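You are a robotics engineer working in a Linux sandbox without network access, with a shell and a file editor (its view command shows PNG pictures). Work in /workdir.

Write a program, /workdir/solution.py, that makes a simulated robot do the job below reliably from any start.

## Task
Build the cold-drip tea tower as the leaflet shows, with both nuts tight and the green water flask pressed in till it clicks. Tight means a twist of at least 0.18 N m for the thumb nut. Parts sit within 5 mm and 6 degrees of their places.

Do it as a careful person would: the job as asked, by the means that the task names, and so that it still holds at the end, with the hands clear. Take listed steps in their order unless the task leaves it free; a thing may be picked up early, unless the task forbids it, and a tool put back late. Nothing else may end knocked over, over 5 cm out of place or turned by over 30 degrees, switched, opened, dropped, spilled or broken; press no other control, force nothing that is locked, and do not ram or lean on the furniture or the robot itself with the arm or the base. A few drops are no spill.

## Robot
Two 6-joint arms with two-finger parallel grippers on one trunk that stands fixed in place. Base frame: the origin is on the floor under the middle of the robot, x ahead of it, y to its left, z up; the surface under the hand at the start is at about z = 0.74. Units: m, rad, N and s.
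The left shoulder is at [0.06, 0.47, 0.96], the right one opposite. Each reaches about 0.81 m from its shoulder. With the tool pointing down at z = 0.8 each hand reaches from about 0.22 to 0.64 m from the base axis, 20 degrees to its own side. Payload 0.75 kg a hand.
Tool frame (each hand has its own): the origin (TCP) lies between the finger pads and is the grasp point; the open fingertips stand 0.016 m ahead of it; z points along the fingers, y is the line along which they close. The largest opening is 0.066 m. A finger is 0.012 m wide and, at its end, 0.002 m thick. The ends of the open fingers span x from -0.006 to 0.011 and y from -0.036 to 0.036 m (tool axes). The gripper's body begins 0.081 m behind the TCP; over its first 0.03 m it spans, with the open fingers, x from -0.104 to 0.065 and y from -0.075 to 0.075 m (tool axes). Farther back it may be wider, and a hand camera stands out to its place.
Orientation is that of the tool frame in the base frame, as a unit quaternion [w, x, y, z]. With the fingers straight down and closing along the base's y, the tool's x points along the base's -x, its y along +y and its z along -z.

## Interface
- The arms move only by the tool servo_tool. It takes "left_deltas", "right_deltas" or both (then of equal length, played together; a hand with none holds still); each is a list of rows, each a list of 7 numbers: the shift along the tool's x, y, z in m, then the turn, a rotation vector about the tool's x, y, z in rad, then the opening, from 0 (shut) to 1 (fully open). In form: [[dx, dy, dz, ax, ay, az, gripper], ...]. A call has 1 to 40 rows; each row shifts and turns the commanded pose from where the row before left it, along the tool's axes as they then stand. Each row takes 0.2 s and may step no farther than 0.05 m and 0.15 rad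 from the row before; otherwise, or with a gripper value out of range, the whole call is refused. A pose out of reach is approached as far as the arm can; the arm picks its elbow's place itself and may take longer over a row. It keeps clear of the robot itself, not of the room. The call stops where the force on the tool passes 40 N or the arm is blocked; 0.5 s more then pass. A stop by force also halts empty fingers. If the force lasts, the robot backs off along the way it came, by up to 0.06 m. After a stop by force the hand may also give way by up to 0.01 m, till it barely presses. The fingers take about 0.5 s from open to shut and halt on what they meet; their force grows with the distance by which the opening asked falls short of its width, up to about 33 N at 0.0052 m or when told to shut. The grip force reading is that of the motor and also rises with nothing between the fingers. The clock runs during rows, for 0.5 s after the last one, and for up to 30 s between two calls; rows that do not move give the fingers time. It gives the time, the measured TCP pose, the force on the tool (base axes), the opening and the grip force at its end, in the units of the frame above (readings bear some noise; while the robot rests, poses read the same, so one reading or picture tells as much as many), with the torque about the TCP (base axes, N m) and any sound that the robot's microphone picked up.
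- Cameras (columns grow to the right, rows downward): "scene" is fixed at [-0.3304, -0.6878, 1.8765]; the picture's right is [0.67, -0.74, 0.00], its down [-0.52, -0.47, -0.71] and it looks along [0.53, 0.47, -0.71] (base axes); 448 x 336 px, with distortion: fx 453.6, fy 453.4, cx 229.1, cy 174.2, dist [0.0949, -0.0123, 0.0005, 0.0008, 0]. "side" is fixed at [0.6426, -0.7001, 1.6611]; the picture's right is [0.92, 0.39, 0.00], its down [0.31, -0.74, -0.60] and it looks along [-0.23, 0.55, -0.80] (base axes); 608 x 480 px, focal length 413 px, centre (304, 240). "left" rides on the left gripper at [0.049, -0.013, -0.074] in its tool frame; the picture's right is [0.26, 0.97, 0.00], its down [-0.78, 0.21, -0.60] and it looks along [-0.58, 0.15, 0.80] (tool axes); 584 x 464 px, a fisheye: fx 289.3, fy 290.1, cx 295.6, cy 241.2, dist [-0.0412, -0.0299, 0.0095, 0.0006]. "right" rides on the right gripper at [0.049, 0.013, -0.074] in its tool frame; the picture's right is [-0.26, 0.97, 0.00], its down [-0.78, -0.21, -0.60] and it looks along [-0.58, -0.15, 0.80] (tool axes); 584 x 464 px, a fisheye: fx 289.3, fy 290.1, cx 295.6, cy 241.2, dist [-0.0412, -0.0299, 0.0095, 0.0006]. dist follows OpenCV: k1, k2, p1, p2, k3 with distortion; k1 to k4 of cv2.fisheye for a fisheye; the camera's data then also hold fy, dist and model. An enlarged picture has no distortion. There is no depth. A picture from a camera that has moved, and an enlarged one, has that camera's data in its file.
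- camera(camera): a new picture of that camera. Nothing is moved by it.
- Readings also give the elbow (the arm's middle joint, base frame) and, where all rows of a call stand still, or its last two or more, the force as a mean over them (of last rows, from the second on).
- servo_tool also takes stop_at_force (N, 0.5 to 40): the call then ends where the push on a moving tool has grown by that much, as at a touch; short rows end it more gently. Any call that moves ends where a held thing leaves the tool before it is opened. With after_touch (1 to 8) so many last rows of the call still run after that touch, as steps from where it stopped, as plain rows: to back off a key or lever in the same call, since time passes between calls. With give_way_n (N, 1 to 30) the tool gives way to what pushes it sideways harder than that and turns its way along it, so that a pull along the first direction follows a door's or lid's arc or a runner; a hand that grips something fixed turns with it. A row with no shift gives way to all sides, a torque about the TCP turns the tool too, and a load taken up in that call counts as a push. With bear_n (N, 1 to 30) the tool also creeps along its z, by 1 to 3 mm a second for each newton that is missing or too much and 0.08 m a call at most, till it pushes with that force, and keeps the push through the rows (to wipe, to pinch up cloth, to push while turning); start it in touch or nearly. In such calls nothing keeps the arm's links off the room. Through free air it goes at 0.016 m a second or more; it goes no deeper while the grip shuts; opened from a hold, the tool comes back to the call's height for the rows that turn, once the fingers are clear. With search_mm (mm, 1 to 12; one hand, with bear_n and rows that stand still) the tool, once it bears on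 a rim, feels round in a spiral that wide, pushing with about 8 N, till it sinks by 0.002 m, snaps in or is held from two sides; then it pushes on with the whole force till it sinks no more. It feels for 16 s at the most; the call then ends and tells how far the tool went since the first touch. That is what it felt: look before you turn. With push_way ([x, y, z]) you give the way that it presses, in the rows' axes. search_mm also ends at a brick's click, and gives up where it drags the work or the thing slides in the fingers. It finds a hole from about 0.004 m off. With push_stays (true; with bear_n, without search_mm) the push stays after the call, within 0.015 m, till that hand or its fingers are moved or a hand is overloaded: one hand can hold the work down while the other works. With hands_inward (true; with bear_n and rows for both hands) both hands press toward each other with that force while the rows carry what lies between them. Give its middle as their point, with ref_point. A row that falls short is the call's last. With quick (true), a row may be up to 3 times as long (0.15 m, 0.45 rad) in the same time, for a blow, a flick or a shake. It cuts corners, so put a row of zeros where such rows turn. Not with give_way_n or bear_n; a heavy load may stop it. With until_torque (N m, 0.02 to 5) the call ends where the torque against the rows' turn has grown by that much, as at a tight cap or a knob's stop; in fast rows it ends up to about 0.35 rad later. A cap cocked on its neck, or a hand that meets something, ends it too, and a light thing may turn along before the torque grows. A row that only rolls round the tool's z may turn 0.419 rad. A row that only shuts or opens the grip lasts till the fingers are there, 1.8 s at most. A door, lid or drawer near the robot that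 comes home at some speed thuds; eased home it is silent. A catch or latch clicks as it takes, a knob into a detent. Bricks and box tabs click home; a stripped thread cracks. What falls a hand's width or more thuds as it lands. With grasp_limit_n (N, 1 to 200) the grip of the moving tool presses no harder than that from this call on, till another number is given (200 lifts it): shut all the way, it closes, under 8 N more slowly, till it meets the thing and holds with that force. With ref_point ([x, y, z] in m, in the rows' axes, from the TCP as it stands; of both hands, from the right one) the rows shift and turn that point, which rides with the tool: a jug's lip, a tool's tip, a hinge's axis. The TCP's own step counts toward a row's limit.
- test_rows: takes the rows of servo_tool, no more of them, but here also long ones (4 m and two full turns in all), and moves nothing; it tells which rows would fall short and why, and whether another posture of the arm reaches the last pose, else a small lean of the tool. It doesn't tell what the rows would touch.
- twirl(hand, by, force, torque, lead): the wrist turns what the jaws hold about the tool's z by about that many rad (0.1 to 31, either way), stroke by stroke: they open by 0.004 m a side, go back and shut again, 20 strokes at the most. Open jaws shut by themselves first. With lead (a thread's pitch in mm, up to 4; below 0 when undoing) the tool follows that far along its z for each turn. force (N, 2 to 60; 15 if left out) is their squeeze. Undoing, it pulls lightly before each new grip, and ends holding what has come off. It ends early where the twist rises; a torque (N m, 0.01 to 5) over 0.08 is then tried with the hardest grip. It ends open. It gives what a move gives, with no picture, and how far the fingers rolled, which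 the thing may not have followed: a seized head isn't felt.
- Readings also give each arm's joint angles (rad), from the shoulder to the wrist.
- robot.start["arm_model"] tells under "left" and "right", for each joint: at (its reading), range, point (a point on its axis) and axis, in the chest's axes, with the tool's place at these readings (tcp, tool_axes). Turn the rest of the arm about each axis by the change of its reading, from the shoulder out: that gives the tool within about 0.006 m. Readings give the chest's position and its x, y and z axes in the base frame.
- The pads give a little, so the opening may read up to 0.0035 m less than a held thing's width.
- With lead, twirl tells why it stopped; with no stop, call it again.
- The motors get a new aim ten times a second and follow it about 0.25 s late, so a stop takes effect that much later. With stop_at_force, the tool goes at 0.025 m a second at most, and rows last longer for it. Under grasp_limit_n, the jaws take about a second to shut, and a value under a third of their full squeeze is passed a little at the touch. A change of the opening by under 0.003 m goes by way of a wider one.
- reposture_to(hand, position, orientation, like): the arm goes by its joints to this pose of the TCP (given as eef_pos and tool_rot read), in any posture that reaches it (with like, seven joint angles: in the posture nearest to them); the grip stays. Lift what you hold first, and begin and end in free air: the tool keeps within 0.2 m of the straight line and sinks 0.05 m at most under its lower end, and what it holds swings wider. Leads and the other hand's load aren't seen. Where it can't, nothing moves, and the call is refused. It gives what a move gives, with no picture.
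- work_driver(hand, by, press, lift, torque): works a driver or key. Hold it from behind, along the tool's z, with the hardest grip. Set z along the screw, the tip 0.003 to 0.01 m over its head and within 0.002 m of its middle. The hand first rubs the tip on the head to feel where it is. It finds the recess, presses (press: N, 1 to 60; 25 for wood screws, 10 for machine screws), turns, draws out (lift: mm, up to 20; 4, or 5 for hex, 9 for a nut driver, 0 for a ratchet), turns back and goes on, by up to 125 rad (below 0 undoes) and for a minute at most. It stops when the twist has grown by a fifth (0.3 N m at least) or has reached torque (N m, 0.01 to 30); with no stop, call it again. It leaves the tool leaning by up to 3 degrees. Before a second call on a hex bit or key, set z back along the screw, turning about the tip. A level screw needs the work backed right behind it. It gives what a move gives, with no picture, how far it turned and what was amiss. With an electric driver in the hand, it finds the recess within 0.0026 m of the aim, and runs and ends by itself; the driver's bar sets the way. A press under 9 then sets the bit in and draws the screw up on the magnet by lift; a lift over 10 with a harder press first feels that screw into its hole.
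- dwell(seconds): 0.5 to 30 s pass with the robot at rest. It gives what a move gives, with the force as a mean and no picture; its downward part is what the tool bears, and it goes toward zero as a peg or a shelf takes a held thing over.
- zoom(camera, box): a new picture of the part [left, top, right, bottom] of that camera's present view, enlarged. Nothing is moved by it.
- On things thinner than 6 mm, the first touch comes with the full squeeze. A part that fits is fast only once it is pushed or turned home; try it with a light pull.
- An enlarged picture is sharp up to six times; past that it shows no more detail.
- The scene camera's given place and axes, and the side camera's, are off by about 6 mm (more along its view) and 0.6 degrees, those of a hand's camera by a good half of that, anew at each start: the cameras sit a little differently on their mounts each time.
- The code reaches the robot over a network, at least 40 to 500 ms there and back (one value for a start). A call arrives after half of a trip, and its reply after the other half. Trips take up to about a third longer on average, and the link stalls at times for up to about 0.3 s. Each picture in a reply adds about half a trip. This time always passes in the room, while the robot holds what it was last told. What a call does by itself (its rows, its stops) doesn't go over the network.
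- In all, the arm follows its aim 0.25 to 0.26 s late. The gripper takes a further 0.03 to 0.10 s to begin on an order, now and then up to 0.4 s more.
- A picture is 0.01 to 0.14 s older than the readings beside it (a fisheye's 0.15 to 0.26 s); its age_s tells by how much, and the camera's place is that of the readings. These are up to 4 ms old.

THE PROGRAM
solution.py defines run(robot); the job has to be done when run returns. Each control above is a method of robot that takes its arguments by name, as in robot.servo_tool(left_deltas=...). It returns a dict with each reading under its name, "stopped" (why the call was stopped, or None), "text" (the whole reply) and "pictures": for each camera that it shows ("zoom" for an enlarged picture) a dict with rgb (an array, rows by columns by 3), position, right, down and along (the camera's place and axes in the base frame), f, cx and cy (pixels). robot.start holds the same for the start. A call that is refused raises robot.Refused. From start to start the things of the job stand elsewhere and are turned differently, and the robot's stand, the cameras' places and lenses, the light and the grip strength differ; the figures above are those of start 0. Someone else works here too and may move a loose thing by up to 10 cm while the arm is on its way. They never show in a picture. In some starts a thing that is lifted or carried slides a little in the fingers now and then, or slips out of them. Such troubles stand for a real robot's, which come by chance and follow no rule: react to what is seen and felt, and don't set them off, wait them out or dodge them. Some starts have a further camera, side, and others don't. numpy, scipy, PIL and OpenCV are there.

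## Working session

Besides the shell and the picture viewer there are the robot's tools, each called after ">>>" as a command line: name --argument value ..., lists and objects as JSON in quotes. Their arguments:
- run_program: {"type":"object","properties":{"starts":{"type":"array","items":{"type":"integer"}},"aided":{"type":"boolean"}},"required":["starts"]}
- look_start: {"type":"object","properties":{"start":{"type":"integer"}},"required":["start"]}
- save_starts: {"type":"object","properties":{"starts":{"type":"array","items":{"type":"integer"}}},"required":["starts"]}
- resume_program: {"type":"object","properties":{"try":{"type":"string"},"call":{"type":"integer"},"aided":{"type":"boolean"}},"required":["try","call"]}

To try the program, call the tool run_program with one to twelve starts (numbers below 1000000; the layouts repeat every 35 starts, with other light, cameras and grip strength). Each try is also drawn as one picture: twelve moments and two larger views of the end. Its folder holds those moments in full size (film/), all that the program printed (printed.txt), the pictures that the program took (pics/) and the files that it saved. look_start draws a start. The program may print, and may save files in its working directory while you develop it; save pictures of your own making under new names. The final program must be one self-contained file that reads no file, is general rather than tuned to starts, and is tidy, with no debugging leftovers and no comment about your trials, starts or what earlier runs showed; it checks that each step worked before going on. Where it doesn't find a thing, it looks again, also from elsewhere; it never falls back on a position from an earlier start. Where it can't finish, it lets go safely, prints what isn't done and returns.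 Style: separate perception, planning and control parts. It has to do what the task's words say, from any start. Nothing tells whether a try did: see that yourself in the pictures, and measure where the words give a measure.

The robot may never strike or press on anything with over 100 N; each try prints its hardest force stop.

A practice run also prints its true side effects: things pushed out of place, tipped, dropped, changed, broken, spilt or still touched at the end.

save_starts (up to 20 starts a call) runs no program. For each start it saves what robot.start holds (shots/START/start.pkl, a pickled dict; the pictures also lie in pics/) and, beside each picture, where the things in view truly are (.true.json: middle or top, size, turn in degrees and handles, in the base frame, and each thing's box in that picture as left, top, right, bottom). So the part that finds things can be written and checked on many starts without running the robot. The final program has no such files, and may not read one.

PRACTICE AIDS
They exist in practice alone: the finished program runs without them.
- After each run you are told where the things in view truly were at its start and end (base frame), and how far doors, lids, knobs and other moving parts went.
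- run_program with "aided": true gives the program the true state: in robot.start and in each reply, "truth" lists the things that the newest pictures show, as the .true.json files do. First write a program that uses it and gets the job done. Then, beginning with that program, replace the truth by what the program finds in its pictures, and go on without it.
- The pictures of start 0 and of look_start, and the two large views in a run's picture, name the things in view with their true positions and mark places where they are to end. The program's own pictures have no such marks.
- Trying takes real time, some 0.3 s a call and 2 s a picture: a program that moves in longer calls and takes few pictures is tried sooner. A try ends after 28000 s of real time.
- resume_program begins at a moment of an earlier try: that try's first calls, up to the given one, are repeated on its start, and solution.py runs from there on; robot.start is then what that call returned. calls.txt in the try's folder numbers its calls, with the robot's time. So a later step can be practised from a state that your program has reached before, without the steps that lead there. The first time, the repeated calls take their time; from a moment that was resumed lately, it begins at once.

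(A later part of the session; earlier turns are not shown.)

View /tmp/a.png

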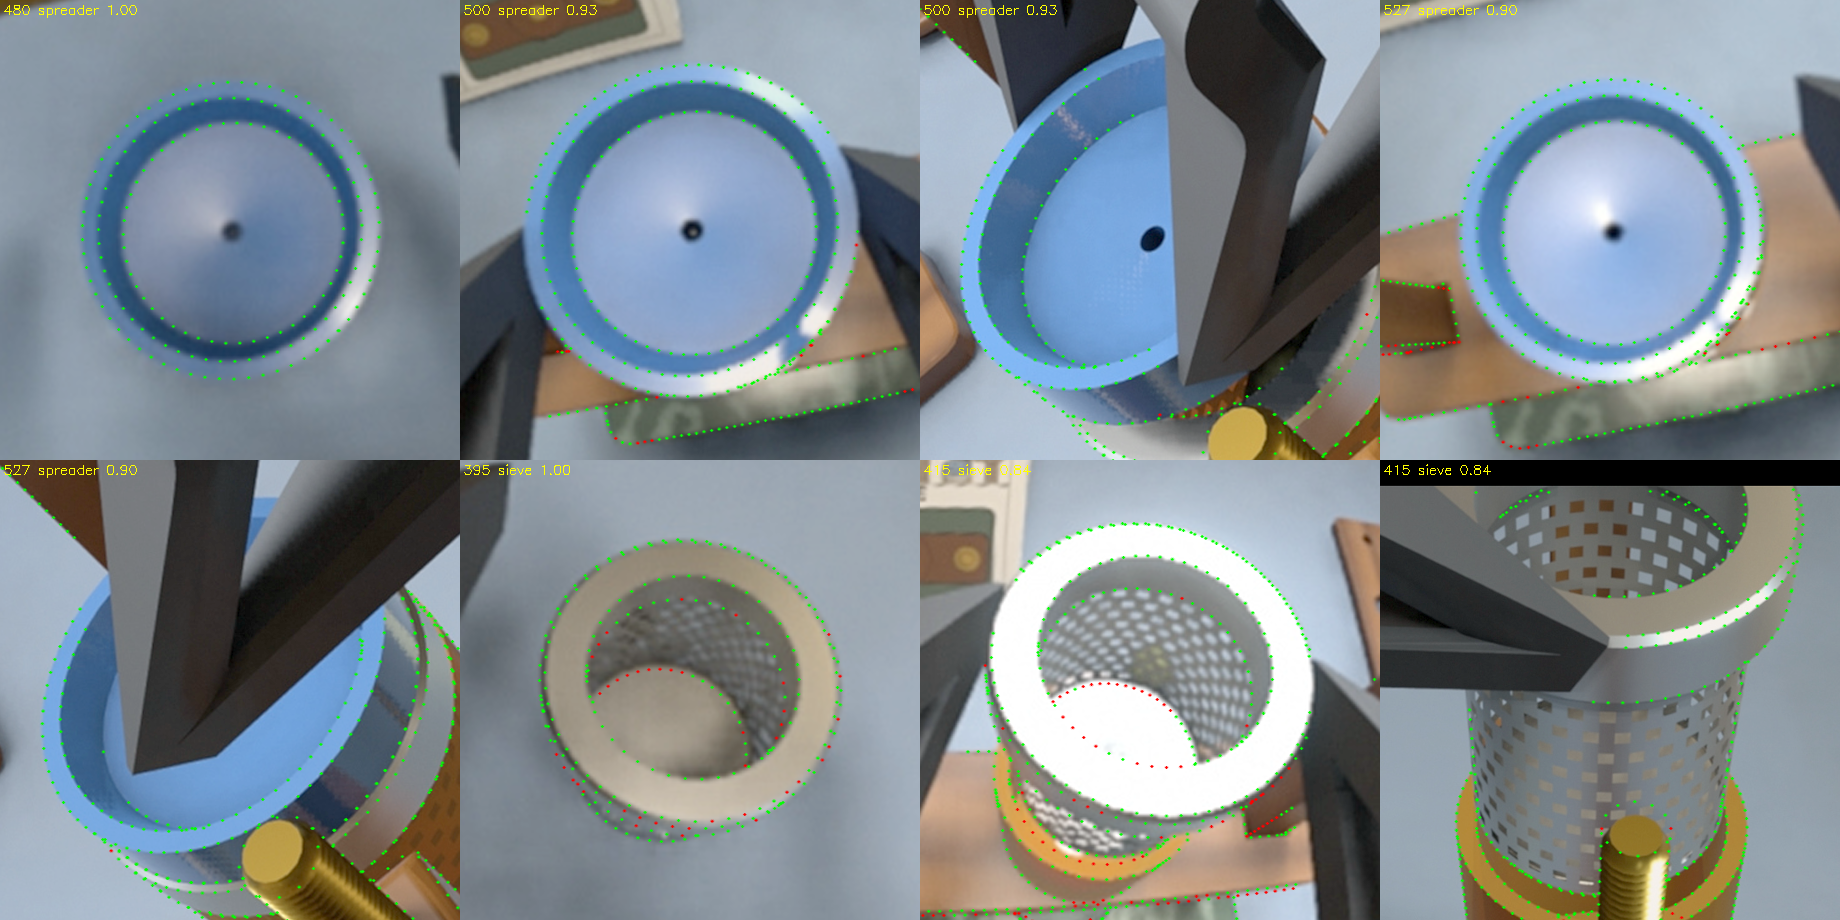

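```bash
cd /workdir; wc -l src/*.py dev/*.py; cat src/10_geometry.py src/15_shapes.py src/20_parts.py
```

```text
   227 src/10_geometry.py
   251 src/15_shapes.py
   149 src/20_parts.py
   227 src/30_camera.py
   269 src/35_edges.py
   151 src/40_scene.py
   360 src/50_plan.py
   231 src/60_control.py
   111 src/65_hands.py
   261 src/70_job.py
    72 dev/ba0.py
    57 dev/dims.py
    18 dev/draw.py
    11 dev/ed.py
    35 dev/fit0.py
    29 dev/fit1.py
   119 dev/hooks.py
    18 dev/kin0.py
    36 dev/lay.py
    99 dev/lib0.py
    16 dev/load5.py
    71 dev/meas.py
    31 dev/offline.py
    21 dev/old.py
    18 dev/show.py
  2237 dev/sol.py
    20 dev/util.py
    21 dev/zc.py
  5166 total
"""Builds the cold-drip tea tower with two arms.

Geometry    rigid motions, the arms' kinematics and the shapes of the parts
Perception  self-calibration of the arms; finding and measuring parts in pictures
Planning    grasps, placements and collision-free paths
Control     accurate motion of the soft arms
Job         the leaflet's steps, each one checked before the next
"""
import functools
import itertools
from typing import NamedTuple

import cv2
import numpy as np
import scipy.sparse as sparse
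from scipy.linalg import block_diag
from scipy.sparse.csgraph import connected_components, dijkstra
from scipy.spatial import ConvexHull, KDTree
from scipy.spatial.distance import cdist
from scipy.spatial.transform import Rotation

# ======================================================================================
# Geometry: rigid motions
# ======================================================================================

MM = 1e-3
TABLE_Z = 0.74
UP = np.array([0.0, 0.0, 1.0])


def turn(vector):
    """Rotation matrix of a rotation vector."""
    return cv2.Rodrigues(np.array(vector, float))[0]


def turn_of(matrix):
    """Rotation vector of a rotation matrix."""
    return Rotation.from_matrix(matrix).as_rotvec()


def about_x(angle):
    c, s = np.cos(angle), np.sin(angle)
    return np.array([[1, 0, 0], [0, c, -s], [0, s, c]])


def about_y(angle):
    c, s = np.cos(angle), np.sin(angle)
    return np.array([[c, 0, s], [0, 1, 0], [-s, 0, c]])


def about_z(angle):
    c, s = np.cos(angle), np.sin(angle)
    return np.array([[c, -s, 0], [s, c, 0], [0, 0, 1]])


def pose(position=(0, 0, 0), rotation=None):
    result = np.eye(4)
    result[:3, 3] = position
    if rotation is not None:
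        result[:3, :3] = rotation
    return result


def inverse(frame):
    return pose(-frame[:3, :3].T @ frame[:3, 3], frame[:3, :3].T)


def carry(frame, points):
    """Points given in `frame`, expressed in its parent frame."""
    return np.asarray(points) @ frame[:3, :3].T + frame[:3, 3]


def within(frame, points):
    """Points given in the parent frame, expressed in `frame`."""
    return (np.asarray(points) - frame[:3, 3]) @ frame[:3, :3]


def nudged(frame, twist):
    """`frame` shifted by twist[:3] and turned about its origin by twist[3:] (parent axes)."""
    return pose(frame[:3, 3] + twist[:3], turn(twist[3:]) @ frame[:3, :3])


def difference(frame, reference):
    """The twist that nudges `reference` into `frame`."""
    return np.r_[frame[:3, 3] - reference[:3, 3], turn_of(frame[:3, :3] @ reference[:3, :3].T)]


def raised(frame, height):
    return pose(UP * height) @ frame


def spun(frame, angle):
    """`frame` turned about its own z."""
    return frame @ pose(rotation=about_z(angle))


def length(vectors):
    return np.linalg.norm(vectors, axis=-1)


def unit(vectors):
    return vectors / (length(vectors)[..., None] + 1e-12)


def wrap(angle, period=2 * np.pi):
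    return (angle + period / 2) % period - period / 2


def heading(vector):
    return np.arctan2(vector[..., 1], vector[..., 0])


# ======================================================================================
# Geometry: the arms
# ======================================================================================

SIDES = {"left": 1, "right": -1}
UPPER_ARM = np.array([0.05955, 0.0, 0.3])
FOREARM = 0.3
HAND_LENGTH = 0.1998
JOINT_LOW = np.array([-3.054, -1.815, 0.035, -3.054, -1.833, -3.054])
JOINT_HIGH = np.array([3.054, 1.222, 3.107, 3.054, 2.199, 3.054])
FULL_GAP = 0.066


def aimed(azimuth, tilt, roll=0.0):
    """The tool's axes when it points down and then tilts toward an azimuth."""
    return about_z(azimuth) @ about_y(np.pi - tilt) @ about_z(roll)


class Chain:
    """One arm's kinematics: as its motors tell it, and as it truly is.

    `errors` holds the shift (3) and turn (3) of the shoulder, the zero errors of joints
    2 to 6 (5) and the shift (3) and turn (3) of the camera on its mount.
    """

    ERROR_SPREAD = np.array([0.01] * 3 + [0.012] * 5 + [0.05] * 3 + [0.004] * 3 + [0.005] * 3)

    def __init__(self, side, shoulder, mount):
        self.side = side
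        self.shoulder = np.array(shoulder, float)
        self.mount = mount
        self.errors = np.zeros(len(self.ERROR_SPREAD))

    def links(self, q):
        """A point on each joint's axis, the axes and the tool pose, by the motors."""
        waist = about_z(q[0])
        upper = waist @ about_y(q[1])
        fore = upper @ about_y(q[2])
        roll = fore @ about_z(q[3])
        tool = roll @ about_y(q[4]) @ about_z(q[5])
        elbow = self.shoulder + upper @ UPPER_ARM
        wrist = elbow + fore[:, 2] * FOREARM
        points = np.array([self.shoulder, self.shoulder, elbow, wrist, wrist, wrist])
        axes = np.array([UP, upper[:, 1], fore[:, 1], fore[:, 2], roll[:, 1], tool[:, 2]])
        return points, axes, pose(wrist + tool[:, 2] * HAND_LENGTH, tool)

    def motor_pose(self, q):
        return self.links(q)[2]

    def motor_joints(self, tool, flipped=False):
        """Joint angles (elbow up) for tool poses by the motors; NaN where out of reach."""
        wrist = tool[..., :3, 3] - HAND_LENGTH * tool[..., :3, 2] - self.shoulder
        span, upper = length(wrist), length(UPPER_ARM)
        span = np.where((0.05 < span) & (span < upper + FOREARM), span, np.nan)
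        crook = np.arctan2(UPPER_ARM[0], UPPER_ARM[2])
        waist = heading(wrist)
        lean = (np.arctan2(length(wrist[..., :2]), wrist[..., 2]) - crook
                - np.arccos((upper ** 2 + span ** 2 - FOREARM ** 2) / (2 * upper * span)))
        bend = crook + np.arccos((span ** 2 - upper ** 2 - FOREARM ** 2) / (2 * upper * FOREARM))
        level = (tool[..., 0, :3] + 1j * tool[..., 1, :3]) * np.exp(-1j * waist)[..., None]
        plane = (level.real + 1j * tool[..., 2, :3]) * np.exp(1j * (lean + bend))[..., None]
        s = -1 if flipped else 1
        return np.stack([waist, lean, bend, np.arctan2(s * level.imag[..., 2], s * plane.real[..., 2]),
                         s * np.arccos(np.clip(plane.imag[..., 2], -1, 1)),
                         np.arctan2(s * plane.imag[..., 1], -s * plane.imag[..., 0])], -1)

    def jacobian(self, q, point=(0, 0, 0)):
        """Twist of a point of the tool for each joint's turn."""
        points, axes, tool = self.links(q)
        return np.vstack([np.cross(axes, carry(tool, point) - points).T, axes.T])

    def base(self):
        rotation = turn(self.errors[3:6])
        return pose(self.shoulder + self.errors[:3] - rotation @ self.shoulder, rotation)

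    def zero_errors(self):
        return np.r_[0, self.errors[6:11]]

    def tool(self, q):
        """Where the tool truly is at these readings."""
        return self.base() @ self.motor_pose(q + self.zero_errors())

    def limbs(self, q):
        """The true frames of the forearm and the upper arm, with z along them."""
        points, axes, _ = self.links(q + self.zero_errors())
        ways = unit(points[2:4] - points[1:3])
        return [self.base() @ pose(start, np.c_[np.cross(axes[1], way), axes[1], way])
                for start, way in zip(points[2:0:-1], ways[::-1])]

    def joints(self, tool, flipped=False):
        """The readings at which the tool truly has these poses; NaN where out of reach."""
        return self.motor_joints(inverse(self.base()) @ tool, flipped) - self.zero_errors()

    def eye(self):
        """The camera's true pose in the tool frame."""
        return nudged(self.mount, self.errors[11:])

    def camera(self, q):
        return self.tool(q) @ self.eye()

    def camera_jacobian(self, q):
        """Twist of the camera for a change of each of the errors."""
        points, axes, tool = self.links(q + self.zero_errors())
        base = self.base()
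        tool = base @ tool
        points = carry(base, np.vstack([[self.shoulder] * 3, points[1:]]))
        axes = np.vstack([np.eye(3), axes[1:] @ base[:3, :3].T])
        result = np.zeros((6, len(self.errors)))
        result[:3, :3] = np.eye(3)
        result[:3, 3:11] = np.cross(axes, (tool @ self.eye())[:3, 3] - points).T
        result[3:, 3:11] = axes.T
        result[:3, 11:14] = result[3:, 14:17] = tool[:3, :3]
        return result


# ======================================================================================
# Geometry: solids (dimensions are given in mm and kept in m)
# ======================================================================================

def circle(radius, height, step, centre=(0, 0)):
    """Points and tangents round a level circle."""
    angle = np.linspace(0, 2 * np.pi, max(12, int(2 * np.pi * radius / step)), endpoint=False)
    c, s, zero = np.cos(angle), np.sin(angle), np.zeros(len(angle))
    return np.c_[centre[0] + radius * c, centre[1] + radius * s, zero + height], np.c_[-s, c, zero]


def stretch(start, end, step):
    """Points and tangents along a straight line."""
    start, way = np.asarray(start, float), np.subtract(end, start)
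    count = max(1, round(length(way) / step))
    return start + (np.arange(count)[:, None] + 0.5) / count * way, np.tile(unit(way), (count, 1))


def joined(lines):
    return tuple(np.vstack(part) for part in zip(*lines))


def thinned(points, step):
    """A subset of the points about `step` apart; earlier points are preferred."""
    tree, wanted, chosen = KDTree(points), np.ones(len(points), bool), []
    while wanted.any():
        chosen.append(wanted.argmax())
        wanted[tree.query_ball_point(points[chosen[-1]], 0.8 * step)] = False
    return points[chosen]


class Lathe:
    """A solid of revolution about z; its profile is a closed chain of (radius, height)."""

    CELL, BORDER = 0.25 * MM, 12 * MM

    def __init__(self, *profile):
        self.profile = np.array(profile, float) * MM
        self.low = np.array([0, self.profile[:, 1].min() - self.BORDER])
        cells = np.ceil((self.profile.max(0) + self.BORDER - self.low) / self.CELL).astype(int)
        whole = np.where(self.profile[:, :1] > 0, self.profile, self.profile - [0.1, 0])
        inside = np.zeros(cells[::-1], np.uint8)
        cv2.fillPoly(inside, [np.rint((whole - self.low) / self.CELL).astype(np.int32)], 1)
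        self.field = self.CELL * (cv2.distanceTransform(1 - inside, cv2.DIST_L2, 0) + inside
                                  - cv2.distanceTransform(inside, cv2.DIST_L2, 0)).T

    def distance(self, points):
        at = (np.stack([np.hypot(points[..., 0], points[..., 1]), points[..., 2]], -1)
              - self.low) / self.CELL
        near = np.clip(at, 0, np.array(self.field.shape) - 1)
        cell = np.rint(near).astype(int)
        return self.field[cell[..., 0], cell[..., 1]] + length(at - near) * self.CELL

    def edges(self, eye, step):
        """Creases and outlines as seen from `eye`, hidden ones too."""
        lines = []
        for before, (r, z), after in zip(np.roll(self.profile, 1, 0), self.profile,
                                         np.roll(self.profile, -1, 0)):
            if r > 3 * MM and unit((r, z) - before) @ unit(after - (r, z)) < 0.85:
                lines.append(circle(r, z, step))
            if abs(after[1] - z) > 1.5 * MM and min(r, after[0]) > 0:
                cosine = (r + (after[0] - r) * (eye[2] - z) / (after[1] - z)) / length(eye[:2])
                for side in (1, -1) if abs(cosine) < 0.95 else ():
                    way = about_z(heading(eye) + side * np.arccos(cosine))[:, 0]
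                    lines.append(stretch(way * r + UP * z, way * after[0] + UP * after[1], step))
        return joined(lines)

    def skin(self, step):
        rings = [self.profile] + [stretch(a, b, step)[0] for a, b in
                                  itertools.pairwise(self.profile) if length(a - b) > step]
        return np.vstack([circle(r, z, step)[0] for r, z in np.vstack(rings)])


class Ball:
    def __init__(self, radius):
        self.radius = radius * MM
        self.centre = UP * self.radius

    def distance(self, points):
        return length(points - self.centre) - self.radius

    def edges(self, eye, step):
        way, inset = unit(eye - self.centre), self.radius ** 2 / length(eye - self.centre)
        axes = about_z(heading(way)) @ about_y(np.arccos(way[2]))
        points, tangents = circle(np.sqrt(max(self.radius ** 2 - inset ** 2, 0)), inset, step)
        return points @ axes.T + self.centre, tangents @ axes.T

    def skin(self, step):
        return np.vstack([circle(self.radius * np.sin(a), self.radius * (1 - np.cos(a)), step)[0]
                          for a in np.linspace(0, np.pi, 7)])


class Prism:
    """An upright prism on a rounded rectangle (or circle), with bevelled ends."""

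    def __init__(self, size, heights, corner=0.0, x=0.0, bevel=0.0):
        self.half = np.array(size, float) * MM / 2
        self.heights = np.array(heights, float) * MM
        self.corner, self.bevel = corner * MM, bevel * MM
        self.centre = np.array([x * MM, 0])

    def distance(self, points):
        over = np.abs(points[..., :2] - self.centre) - self.half + self.corner
        flat = length(np.maximum(over, 0)) + np.minimum(over.max(-1), 0) - self.corner
        high = np.abs(points[..., 2] - self.heights.mean()) - np.ptp(self.heights) / 2
        flat, high = flat + self.bevel, high + self.bevel
        return (np.hypot(np.maximum(flat, 0), np.maximum(high, 0))
                + np.minimum(np.maximum(flat, high), 0) - self.bevel)

    def corners(self):
        return self.centre + (self.half - self.corner) * [[1, 1], [-1, 1], [-1, -1], [1, -1]]

    def rim(self, height, step):
        lines, corners = [], self.corners()
        for k, (here, ahead) in enumerate(zip(corners, np.roll(corners, -1, 0))):
            if self.corner > 2 * MM:
                points, tangents = circle(self.corner, height, step, here)
                quarter = np.arange(len(points)) * 4 // len(points) == k
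                lines.append((points[quarter], tangents[quarter]))
            if length(ahead - here) > MM:
                out = about_z((k + 1) * np.pi / 2)[:2, 0] * self.corner
                lines.append(stretch([*here + out, height], [*ahead + out, height], step))
        return joined(lines)

    def edges(self, eye, step):
        lines = []
        for height, end in zip(self.heights, (-UP, UP)):
            points, tangents = self.rim(height, step)
            diagonal = np.cross(tangents, UP) + end
            graze = unit(np.cross(tangents, eye - points))
            graze *= np.sign((graze * diagonal).sum(1))[:, None]
            outline = (graze * diagonal).sum(1, keepdims=True) > 1
            lines.append((points + self.bevel * (np.where(outline, graze, unit(diagonal)) - diagonal),
                          tangents))
        for corner, signs in zip(self.corners(), ([1, 1], [-1, 1], [-1, -1], [1, -1])):
            graze = unit(eye[:2] - corner)[::-1] * [1, -1]
            graze *= np.sign(graze @ signs)
            if graze @ signs > 1 or self.corner <= 2 * MM:
                at = corner + self.corner * (graze if graze @ signs > 1 else unit(np.array(signs)))
                lines.append(stretch([*at, self.heights[0]], [*at, self.heights[1]], step))
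        return joined(lines)

    def skin(self, step):
        levels = np.linspace(*self.heights, 2 + int(np.ptp(self.heights) / step))
        return np.vstack([self.rim(z, step)[0] for z in levels])


def bore(diameter, heights, x=0.0):
    return Prism((diameter, diameter), heights, diameter / 2, x)


class Hull:
    """The convex hull of some corners."""

    def __init__(self, corners):
        self.corners = np.array(corners, float) * MM
        hull = ConvexHull(self.corners)
        self.faces = self.corners[hull.simplices]
        planes = np.unique(hull.equations.round(9), axis=0)
        self.normals, self.offsets = planes[:, :3], planes[:, 3]
        self.middle = (self.corners.min(0) + self.corners.max(0)) / 2
        self.reach = length(self.corners - self.middle).max()

    def distance(self, points):
        return (points @ self.normals.T + self.offsets).max(-1)

    def hides(self, points, eye, margin):
        """For which points the line to the eye comes within `margin` of the hull."""
        outside = points @ self.normals.T + self.offsets - margin
        rate = (eye - points) @ self.normals.T + 1e-12
        crossing = -outside / rate
        return (np.where(rate < 0, crossing, 0).max(1, initial=0)
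                < np.where(rate > 0, crossing, 1).min(1, initial=1))

    def skin(self, step):
        points = [self.corners]
        for a, b, c in self.faces:
            count = int(3 * max(length(b - a), length(c - a)) / step) + 1
            u, v = np.triu_indices(count + 1)
            points.append(a + np.outer(u, b - a) / count + np.outer(count - v, c - a) / count)
        return thinned(np.vstack(points), step)


def box(xs, ys, zs):
    return Hull(list(itertools.product(xs, ys, zs)))


class Placed:
    """A solid set at a pose."""

    def __init__(self, solid, frame):
        self.solid, self.frame = solid, frame

    @property
    def middle(self):
        return carry(self.frame, self.solid.middle)

    def distance(self, points):
        return self.solid.distance(within(self.frame, points))

    def hides(self, points, eye, margin):
        return self.solid.hides(within(self.frame, points), within(self.frame, eye), margin)

    def edges(self, eye, step):
        points, tangents = self.solid.edges(within(self.frame, eye), step)
        return carry(self.frame, points), tangents @ self.frame[:3, :3].T

    def skin(self, step):
        return carry(self.frame, self.solid.skin(step))


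class Shape:
    """Solids joined, less holes. Its origin is the middle of its foot, with z up."""

    def __init__(self, *solids, holes=()):
        self.solids, self.holes = solids, tuple(holes)
        self.skin = np.vstack([solid.skin(9 * MM) for solid in solids])
        self.middle = (self.skin.min(0) + self.skin.max(0)) / 2 * UP
        self.height = self.skin[:, 2].max()
        self.reach = length(self.skin - self.middle).max()

    def distance(self, points):
        return np.max([np.min([solid.distance(points) for solid in self.solids], 0)]
                      + [-hole.distance(points) for hole in self.holes], 0)

    def edges(self, eye, step):
        """Points and tangents of the edges that show from `eye`."""
        points, tangents = joined([solid.edges(eye, step) for solid in self.solids + self.holes])
        keep = np.abs(self.distance(points)) < 0.6 * MM
        keep[keep] = ~self.hides(points[keep], eye, -0.2 * MM)
        return points[keep], tangents[keep]

    def hides(self, points, eye, margin):
        """For which points the line to the eye comes within `margin` of the shape."""
        way = unit(eye - points)
        ahead = ((self.middle - points) * way).sum(1)
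        chord = (self.reach + 3 * MM) ** 2 - length(self.middle - points) ** 2 + ahead ** 2
        chord = np.sqrt(np.maximum(chord, 0))
        along = np.maximum(ahead - chord, 1.5 * MM)
        last = np.minimum(ahead + chord, length(eye - points))
        hidden = np.zeros(len(points), bool)
        live = np.flatnonzero(along < last)
        while len(live):
            ladder = along[live, None] + np.arange(8) * 1.2 * MM
            gap = self.distance(points[live, None] + way[live, None] * ladder[..., None]) - margin
            hidden[live] = gap.min(1) < 0
            along[live] = ladder[:, -1] + np.maximum(gap[:, -1], 1.2 * MM)
            live = live[~hidden[live] & (along[live] < last[live])]
        return hidden



# ======================================================================================
# Geometry: the robot's body
# ======================================================================================

FINGER = Hull([(x, y, z) for x, z, ys in (
    (-3, 16, (0, 2)), (9, 16, (0, 2)), (-21, -38, (5, 23)), (20, -38, (5, 23)),
    (-27, -58, (7, 27)), (23, -58, (7, 27)), (-21, -80, (8, 27)), (21, -80, (8, 27))) for y in ys])
FINGER_PIECES = (FINGER, box((15, 30), (6, 27), (-64, -44)))
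HAND_PIECES = (
    box((-20, 20), (-76, 76), (-110, -80)),
    box((-34, 34), (-34, 34), (-225, -85)),
    Hull([(x, y, z) for x, z in ((-35, -110), (-88, -94), (-103, -100), (-113, -122), (-72, -144),
                                 (-35, -137)) for y in (-24, 24)]))
CAMERA_PIECE = Hull([(x, y, z) for x, z in ((30, -86), (58, -76), (66, -87), (53, -99), (30, -94))
                     for y in (-12, 12)])
ARM_PIECE = box((-30, 30), (-34, 34), (-30, 300))
PLATFORM = box((-400, 205), (-700, 700), (600, 835))


def finger_frames(gap):
    """The frames of the two fingers in the tool frame; one is the other's mirror image."""
    return [pose((0, side * gap / 2, 0), np.diag([1, side, 1])) for side in (1, -1)]


def hand_pieces(side, gap):
    """The hand's solids in the tool frame: the fingers first."""
    return ([Placed(piece, frame) for piece in FINGER_PIECES for frame in finger_frames(gap)]
            + [Placed(piece, pose()) for piece in HAND_PIECES]
            + [Placed(CAMERA_PIECE, pose((0, -14 * MM * SIDES[side], 0)))])


def arm_pieces(chain, q, gap):
    """The solids of a hand, its forearm and its upper arm in the base frame."""
    tool = chain.tool(q)
    return ([Placed(piece.solid, tool @ piece.frame) for piece in hand_pieces(chain.side, gap)]
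            + [Placed(ARM_PIECE, frame) for frame in chain.limbs(q)])


# ======================================================================================
# Geometry: the parts
# ======================================================================================

POST_OFFSET = 68
WOOD = (0.33, -0.3, -0.3)
BRASS = (0.22, -0.65, -0.25)


def resting(shape, tilt):
    """The pose in which a shape, tilted about its y, touches the floor with its middle over the origin."""
    axes = about_y(tilt)
    return pose((-(axes @ shape.middle)[0], 0, -(shape.skin @ axes[2]).min()), axes)


class Kind:
    """What is known of a kind of part beforehand.

    `tint` is its colour against the mat's, as the logarithms of red/green, blue/green and
    brightness. `period` is the least turn that leaves it the same: 0 if it is round.
    `rest` is how it is laid out on the table.
    """

    def __init__(self, name, shape, tint, period=0.0, tilt=0.0):
        self.name, self.shape, self.period = name, shape, period
        self.tint, self.rest = np.array(tint), resting(shape, tilt)

    def rests(self):
        """All the ways in which it may come to lie after a fall."""
        if 0 < self.period < 2 * np.pi or isinstance(self.shape.solids[0], Ball):
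            return [self.rest]
        section = np.mgrid[-0.04:0:0.5 * MM, 0:1, 0:0.1:0.5 * MM].reshape(3, -1).T
        section = section[self.shape.distance(section) <= 0][:, ::2]
        centre = [0, np.average(section[:, 1], weights=section[:, 0])]
        outline = np.vstack([section, section * [-1, 1]]) - centre
        corners = outline[ConvexHull(outline).vertices]
        sides = unit(np.roll(corners, -1, 0) - corners)
        steady = np.maximum((unit(corners) * sides).sum(1), -(unit(np.roll(corners, -1, 0)) * sides).sum(1)) < -0.12
        return [resting(self.shape, tilt) for tilt in np.sort(heading(sides[steady])) if tilt > -0.01]


def square(width, heights, x=0.0, bevel=0.0):
    return Prism((width, width), heights, bevel, x, bevel)


def board(*holes):
    return Shape(Prism((180, 56), (0, 12), 8.5, bevel=1), holes=holes)


PLINTH = Kind("marble plinth", Shape(
    Prism((190, 110), (0, 30), 12, bevel=2),
    holes=[square(17, (7, 30), x) for x in (POST_OFFSET, -POST_OFFSET)] + [bore(64, (25, 30))]),
    (-0.04, -0.17, -0.05), np.pi)
POST = Kind("post", Shape(
    square(16, (0, 26), bevel=0.7), square(22, (24, 134), bevel=0.5),
    square(16, (132, 252), bevel=0.5), Lathe((0, 250), (3.9, 250), (3.9, 276.5), (0, 277))),
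    WOOD, np.pi / 2, tilt=np.pi / 2)
SQUARE_SHELF = Kind("square-holed shelf", board(
    *[square(17.4, (0, 12), x) for x in (POST_OFFSET, -POST_OFFSET)], bore(37.6, (0, 12))),
    WOOD, np.pi)
ROUND_SHELF = Kind("round-holed shelf", board(
    *[bore(10.2, (0, 12), x) for x in (POST_OFFSET, -POST_OFFSET)], bore(23.3, (0, 12))),
    WOOD, np.pi)
CARAFE = Kind("glass carafe", Shape(Lathe(
    (0, 0), (28.5, 0), (30.5, 2), (30.5, 52), (25, 66), (25, 85), (21.5, 85), (21.5, 66), (27, 52),
    (27, 5), (0, 5))), (-0.04, -0.06, -0.15))
FUNNEL = Kind("china funnel", Shape(Lathe(
    (4, 0), (18, 0), (20, 8), (27, 8), (27, 20), (26, 20), (4, 5))), (0.11, -0.15, 0.25))
CHAMBER = Kind("leaf chamber", Shape(Lathe(
    (0, 0), (17, 0), (17.5, 14.5), (27, 14.5), (27, 75), (23.3, 75), (23.3, 20), (0, 18))),
    (0.43, -0.63, -0.4))
SIEVE = Kind("sieve", Shape(Lathe(
    (0, 0), (20.7, 0), (22, 2), (22, 48), (27, 48), (27, 57), (26, 58), (18.8, 58), (18.8, 48),
    (20.5, 46), (20.5, 4), (0, 4))), (0.08, -0.12, -0.05))
TEA_BALL = Kind("tea ball", Shape(Ball(13.5)), (0.03, -0.46, -0.25))
SPREADER = Kind("drip spreader", Shape(Lathe(
    (0, 0), (16.5, 0), (17.5, 6.5), (26, 6.5), (26, 17), (23, 17), (20, 11), (0, 8))), (-0.15, 0.2, -0.1))
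NUT = Kind("thumb nut", Shape(Lathe(
    (4.2, 0), (13.4, 0), (13.7, 16), (7.1, 24), (0, 26), (0, 16), (4.2, 16))), BRASS)
KNOB = Placed(Lathe((0, 20), (2.4, 20), (2.4, 28), (5.9, 28), (5.9, 34), (0, 34)),
              pose(UP * 29 * MM, about_x(np.pi / 2)))
DRIPPER = Kind("brass dripper", Shape(Lathe(
    (0, 0), (9.7, 0), (10.5, 18), (22, 18), (22, 40), (17.4, 40), (16.2, 39), (16.2, 27.5), (0, 27.5)),
    KNOB), BRASS, 2 * np.pi)
FLASK = Kind("green water flask", Shape(Lathe(
    (0, 0), (15.5, 0), (15.3, 15), (30, 30), (30, 88), (26.5, 88), (26.5, 30.5), (3, 15), (0, 15))),
    (-0.39, -0.4, -0.25))
LID = Kind("walnut lid", Shape(
    Lathe((0, 0), (24, 0), (25, 8), (0, 8)), Prism((60, 60), (7, 13), 30, bevel=1),
    Prism((16, 16), (10, 27), 8, bevel=1.5)), WOOD)
DISH = Kind("tiny dish", Shape(Lathe(
    (0, 0), (18, 0), (27.5, 12), (25.5, 12), (17, 3), (0, 3))), (0.05, -0.17, 0.35))
STOCK = {PLINTH: 1, POST: 2, SQUARE_SHELF: 1, ROUND_SHELF: 1, CARAFE: 1, FUNNEL: 1, CHAMBER: 1,
         SIEVE: 1, TEA_BALL: 1, SPREADER: 1, NUT: 2, DRIPPER: 1, FLASK: 1, LID: 1, DISH: 1}


class Thing(Placed):
    """A part, and where it is believed to be."""

    def __init__(self, kind, frame):
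        super().__init__(kind.shape, frame)
        self.kind = kind

    def spin_like(self, frame):
        """Turns a round part about its own axis till it is as near to `frame` as may be."""
        if not self.kind.period:
            self.frame = spun(self.frame, heading(frame[:3, 0] @ self.frame[:3, :3]))
```

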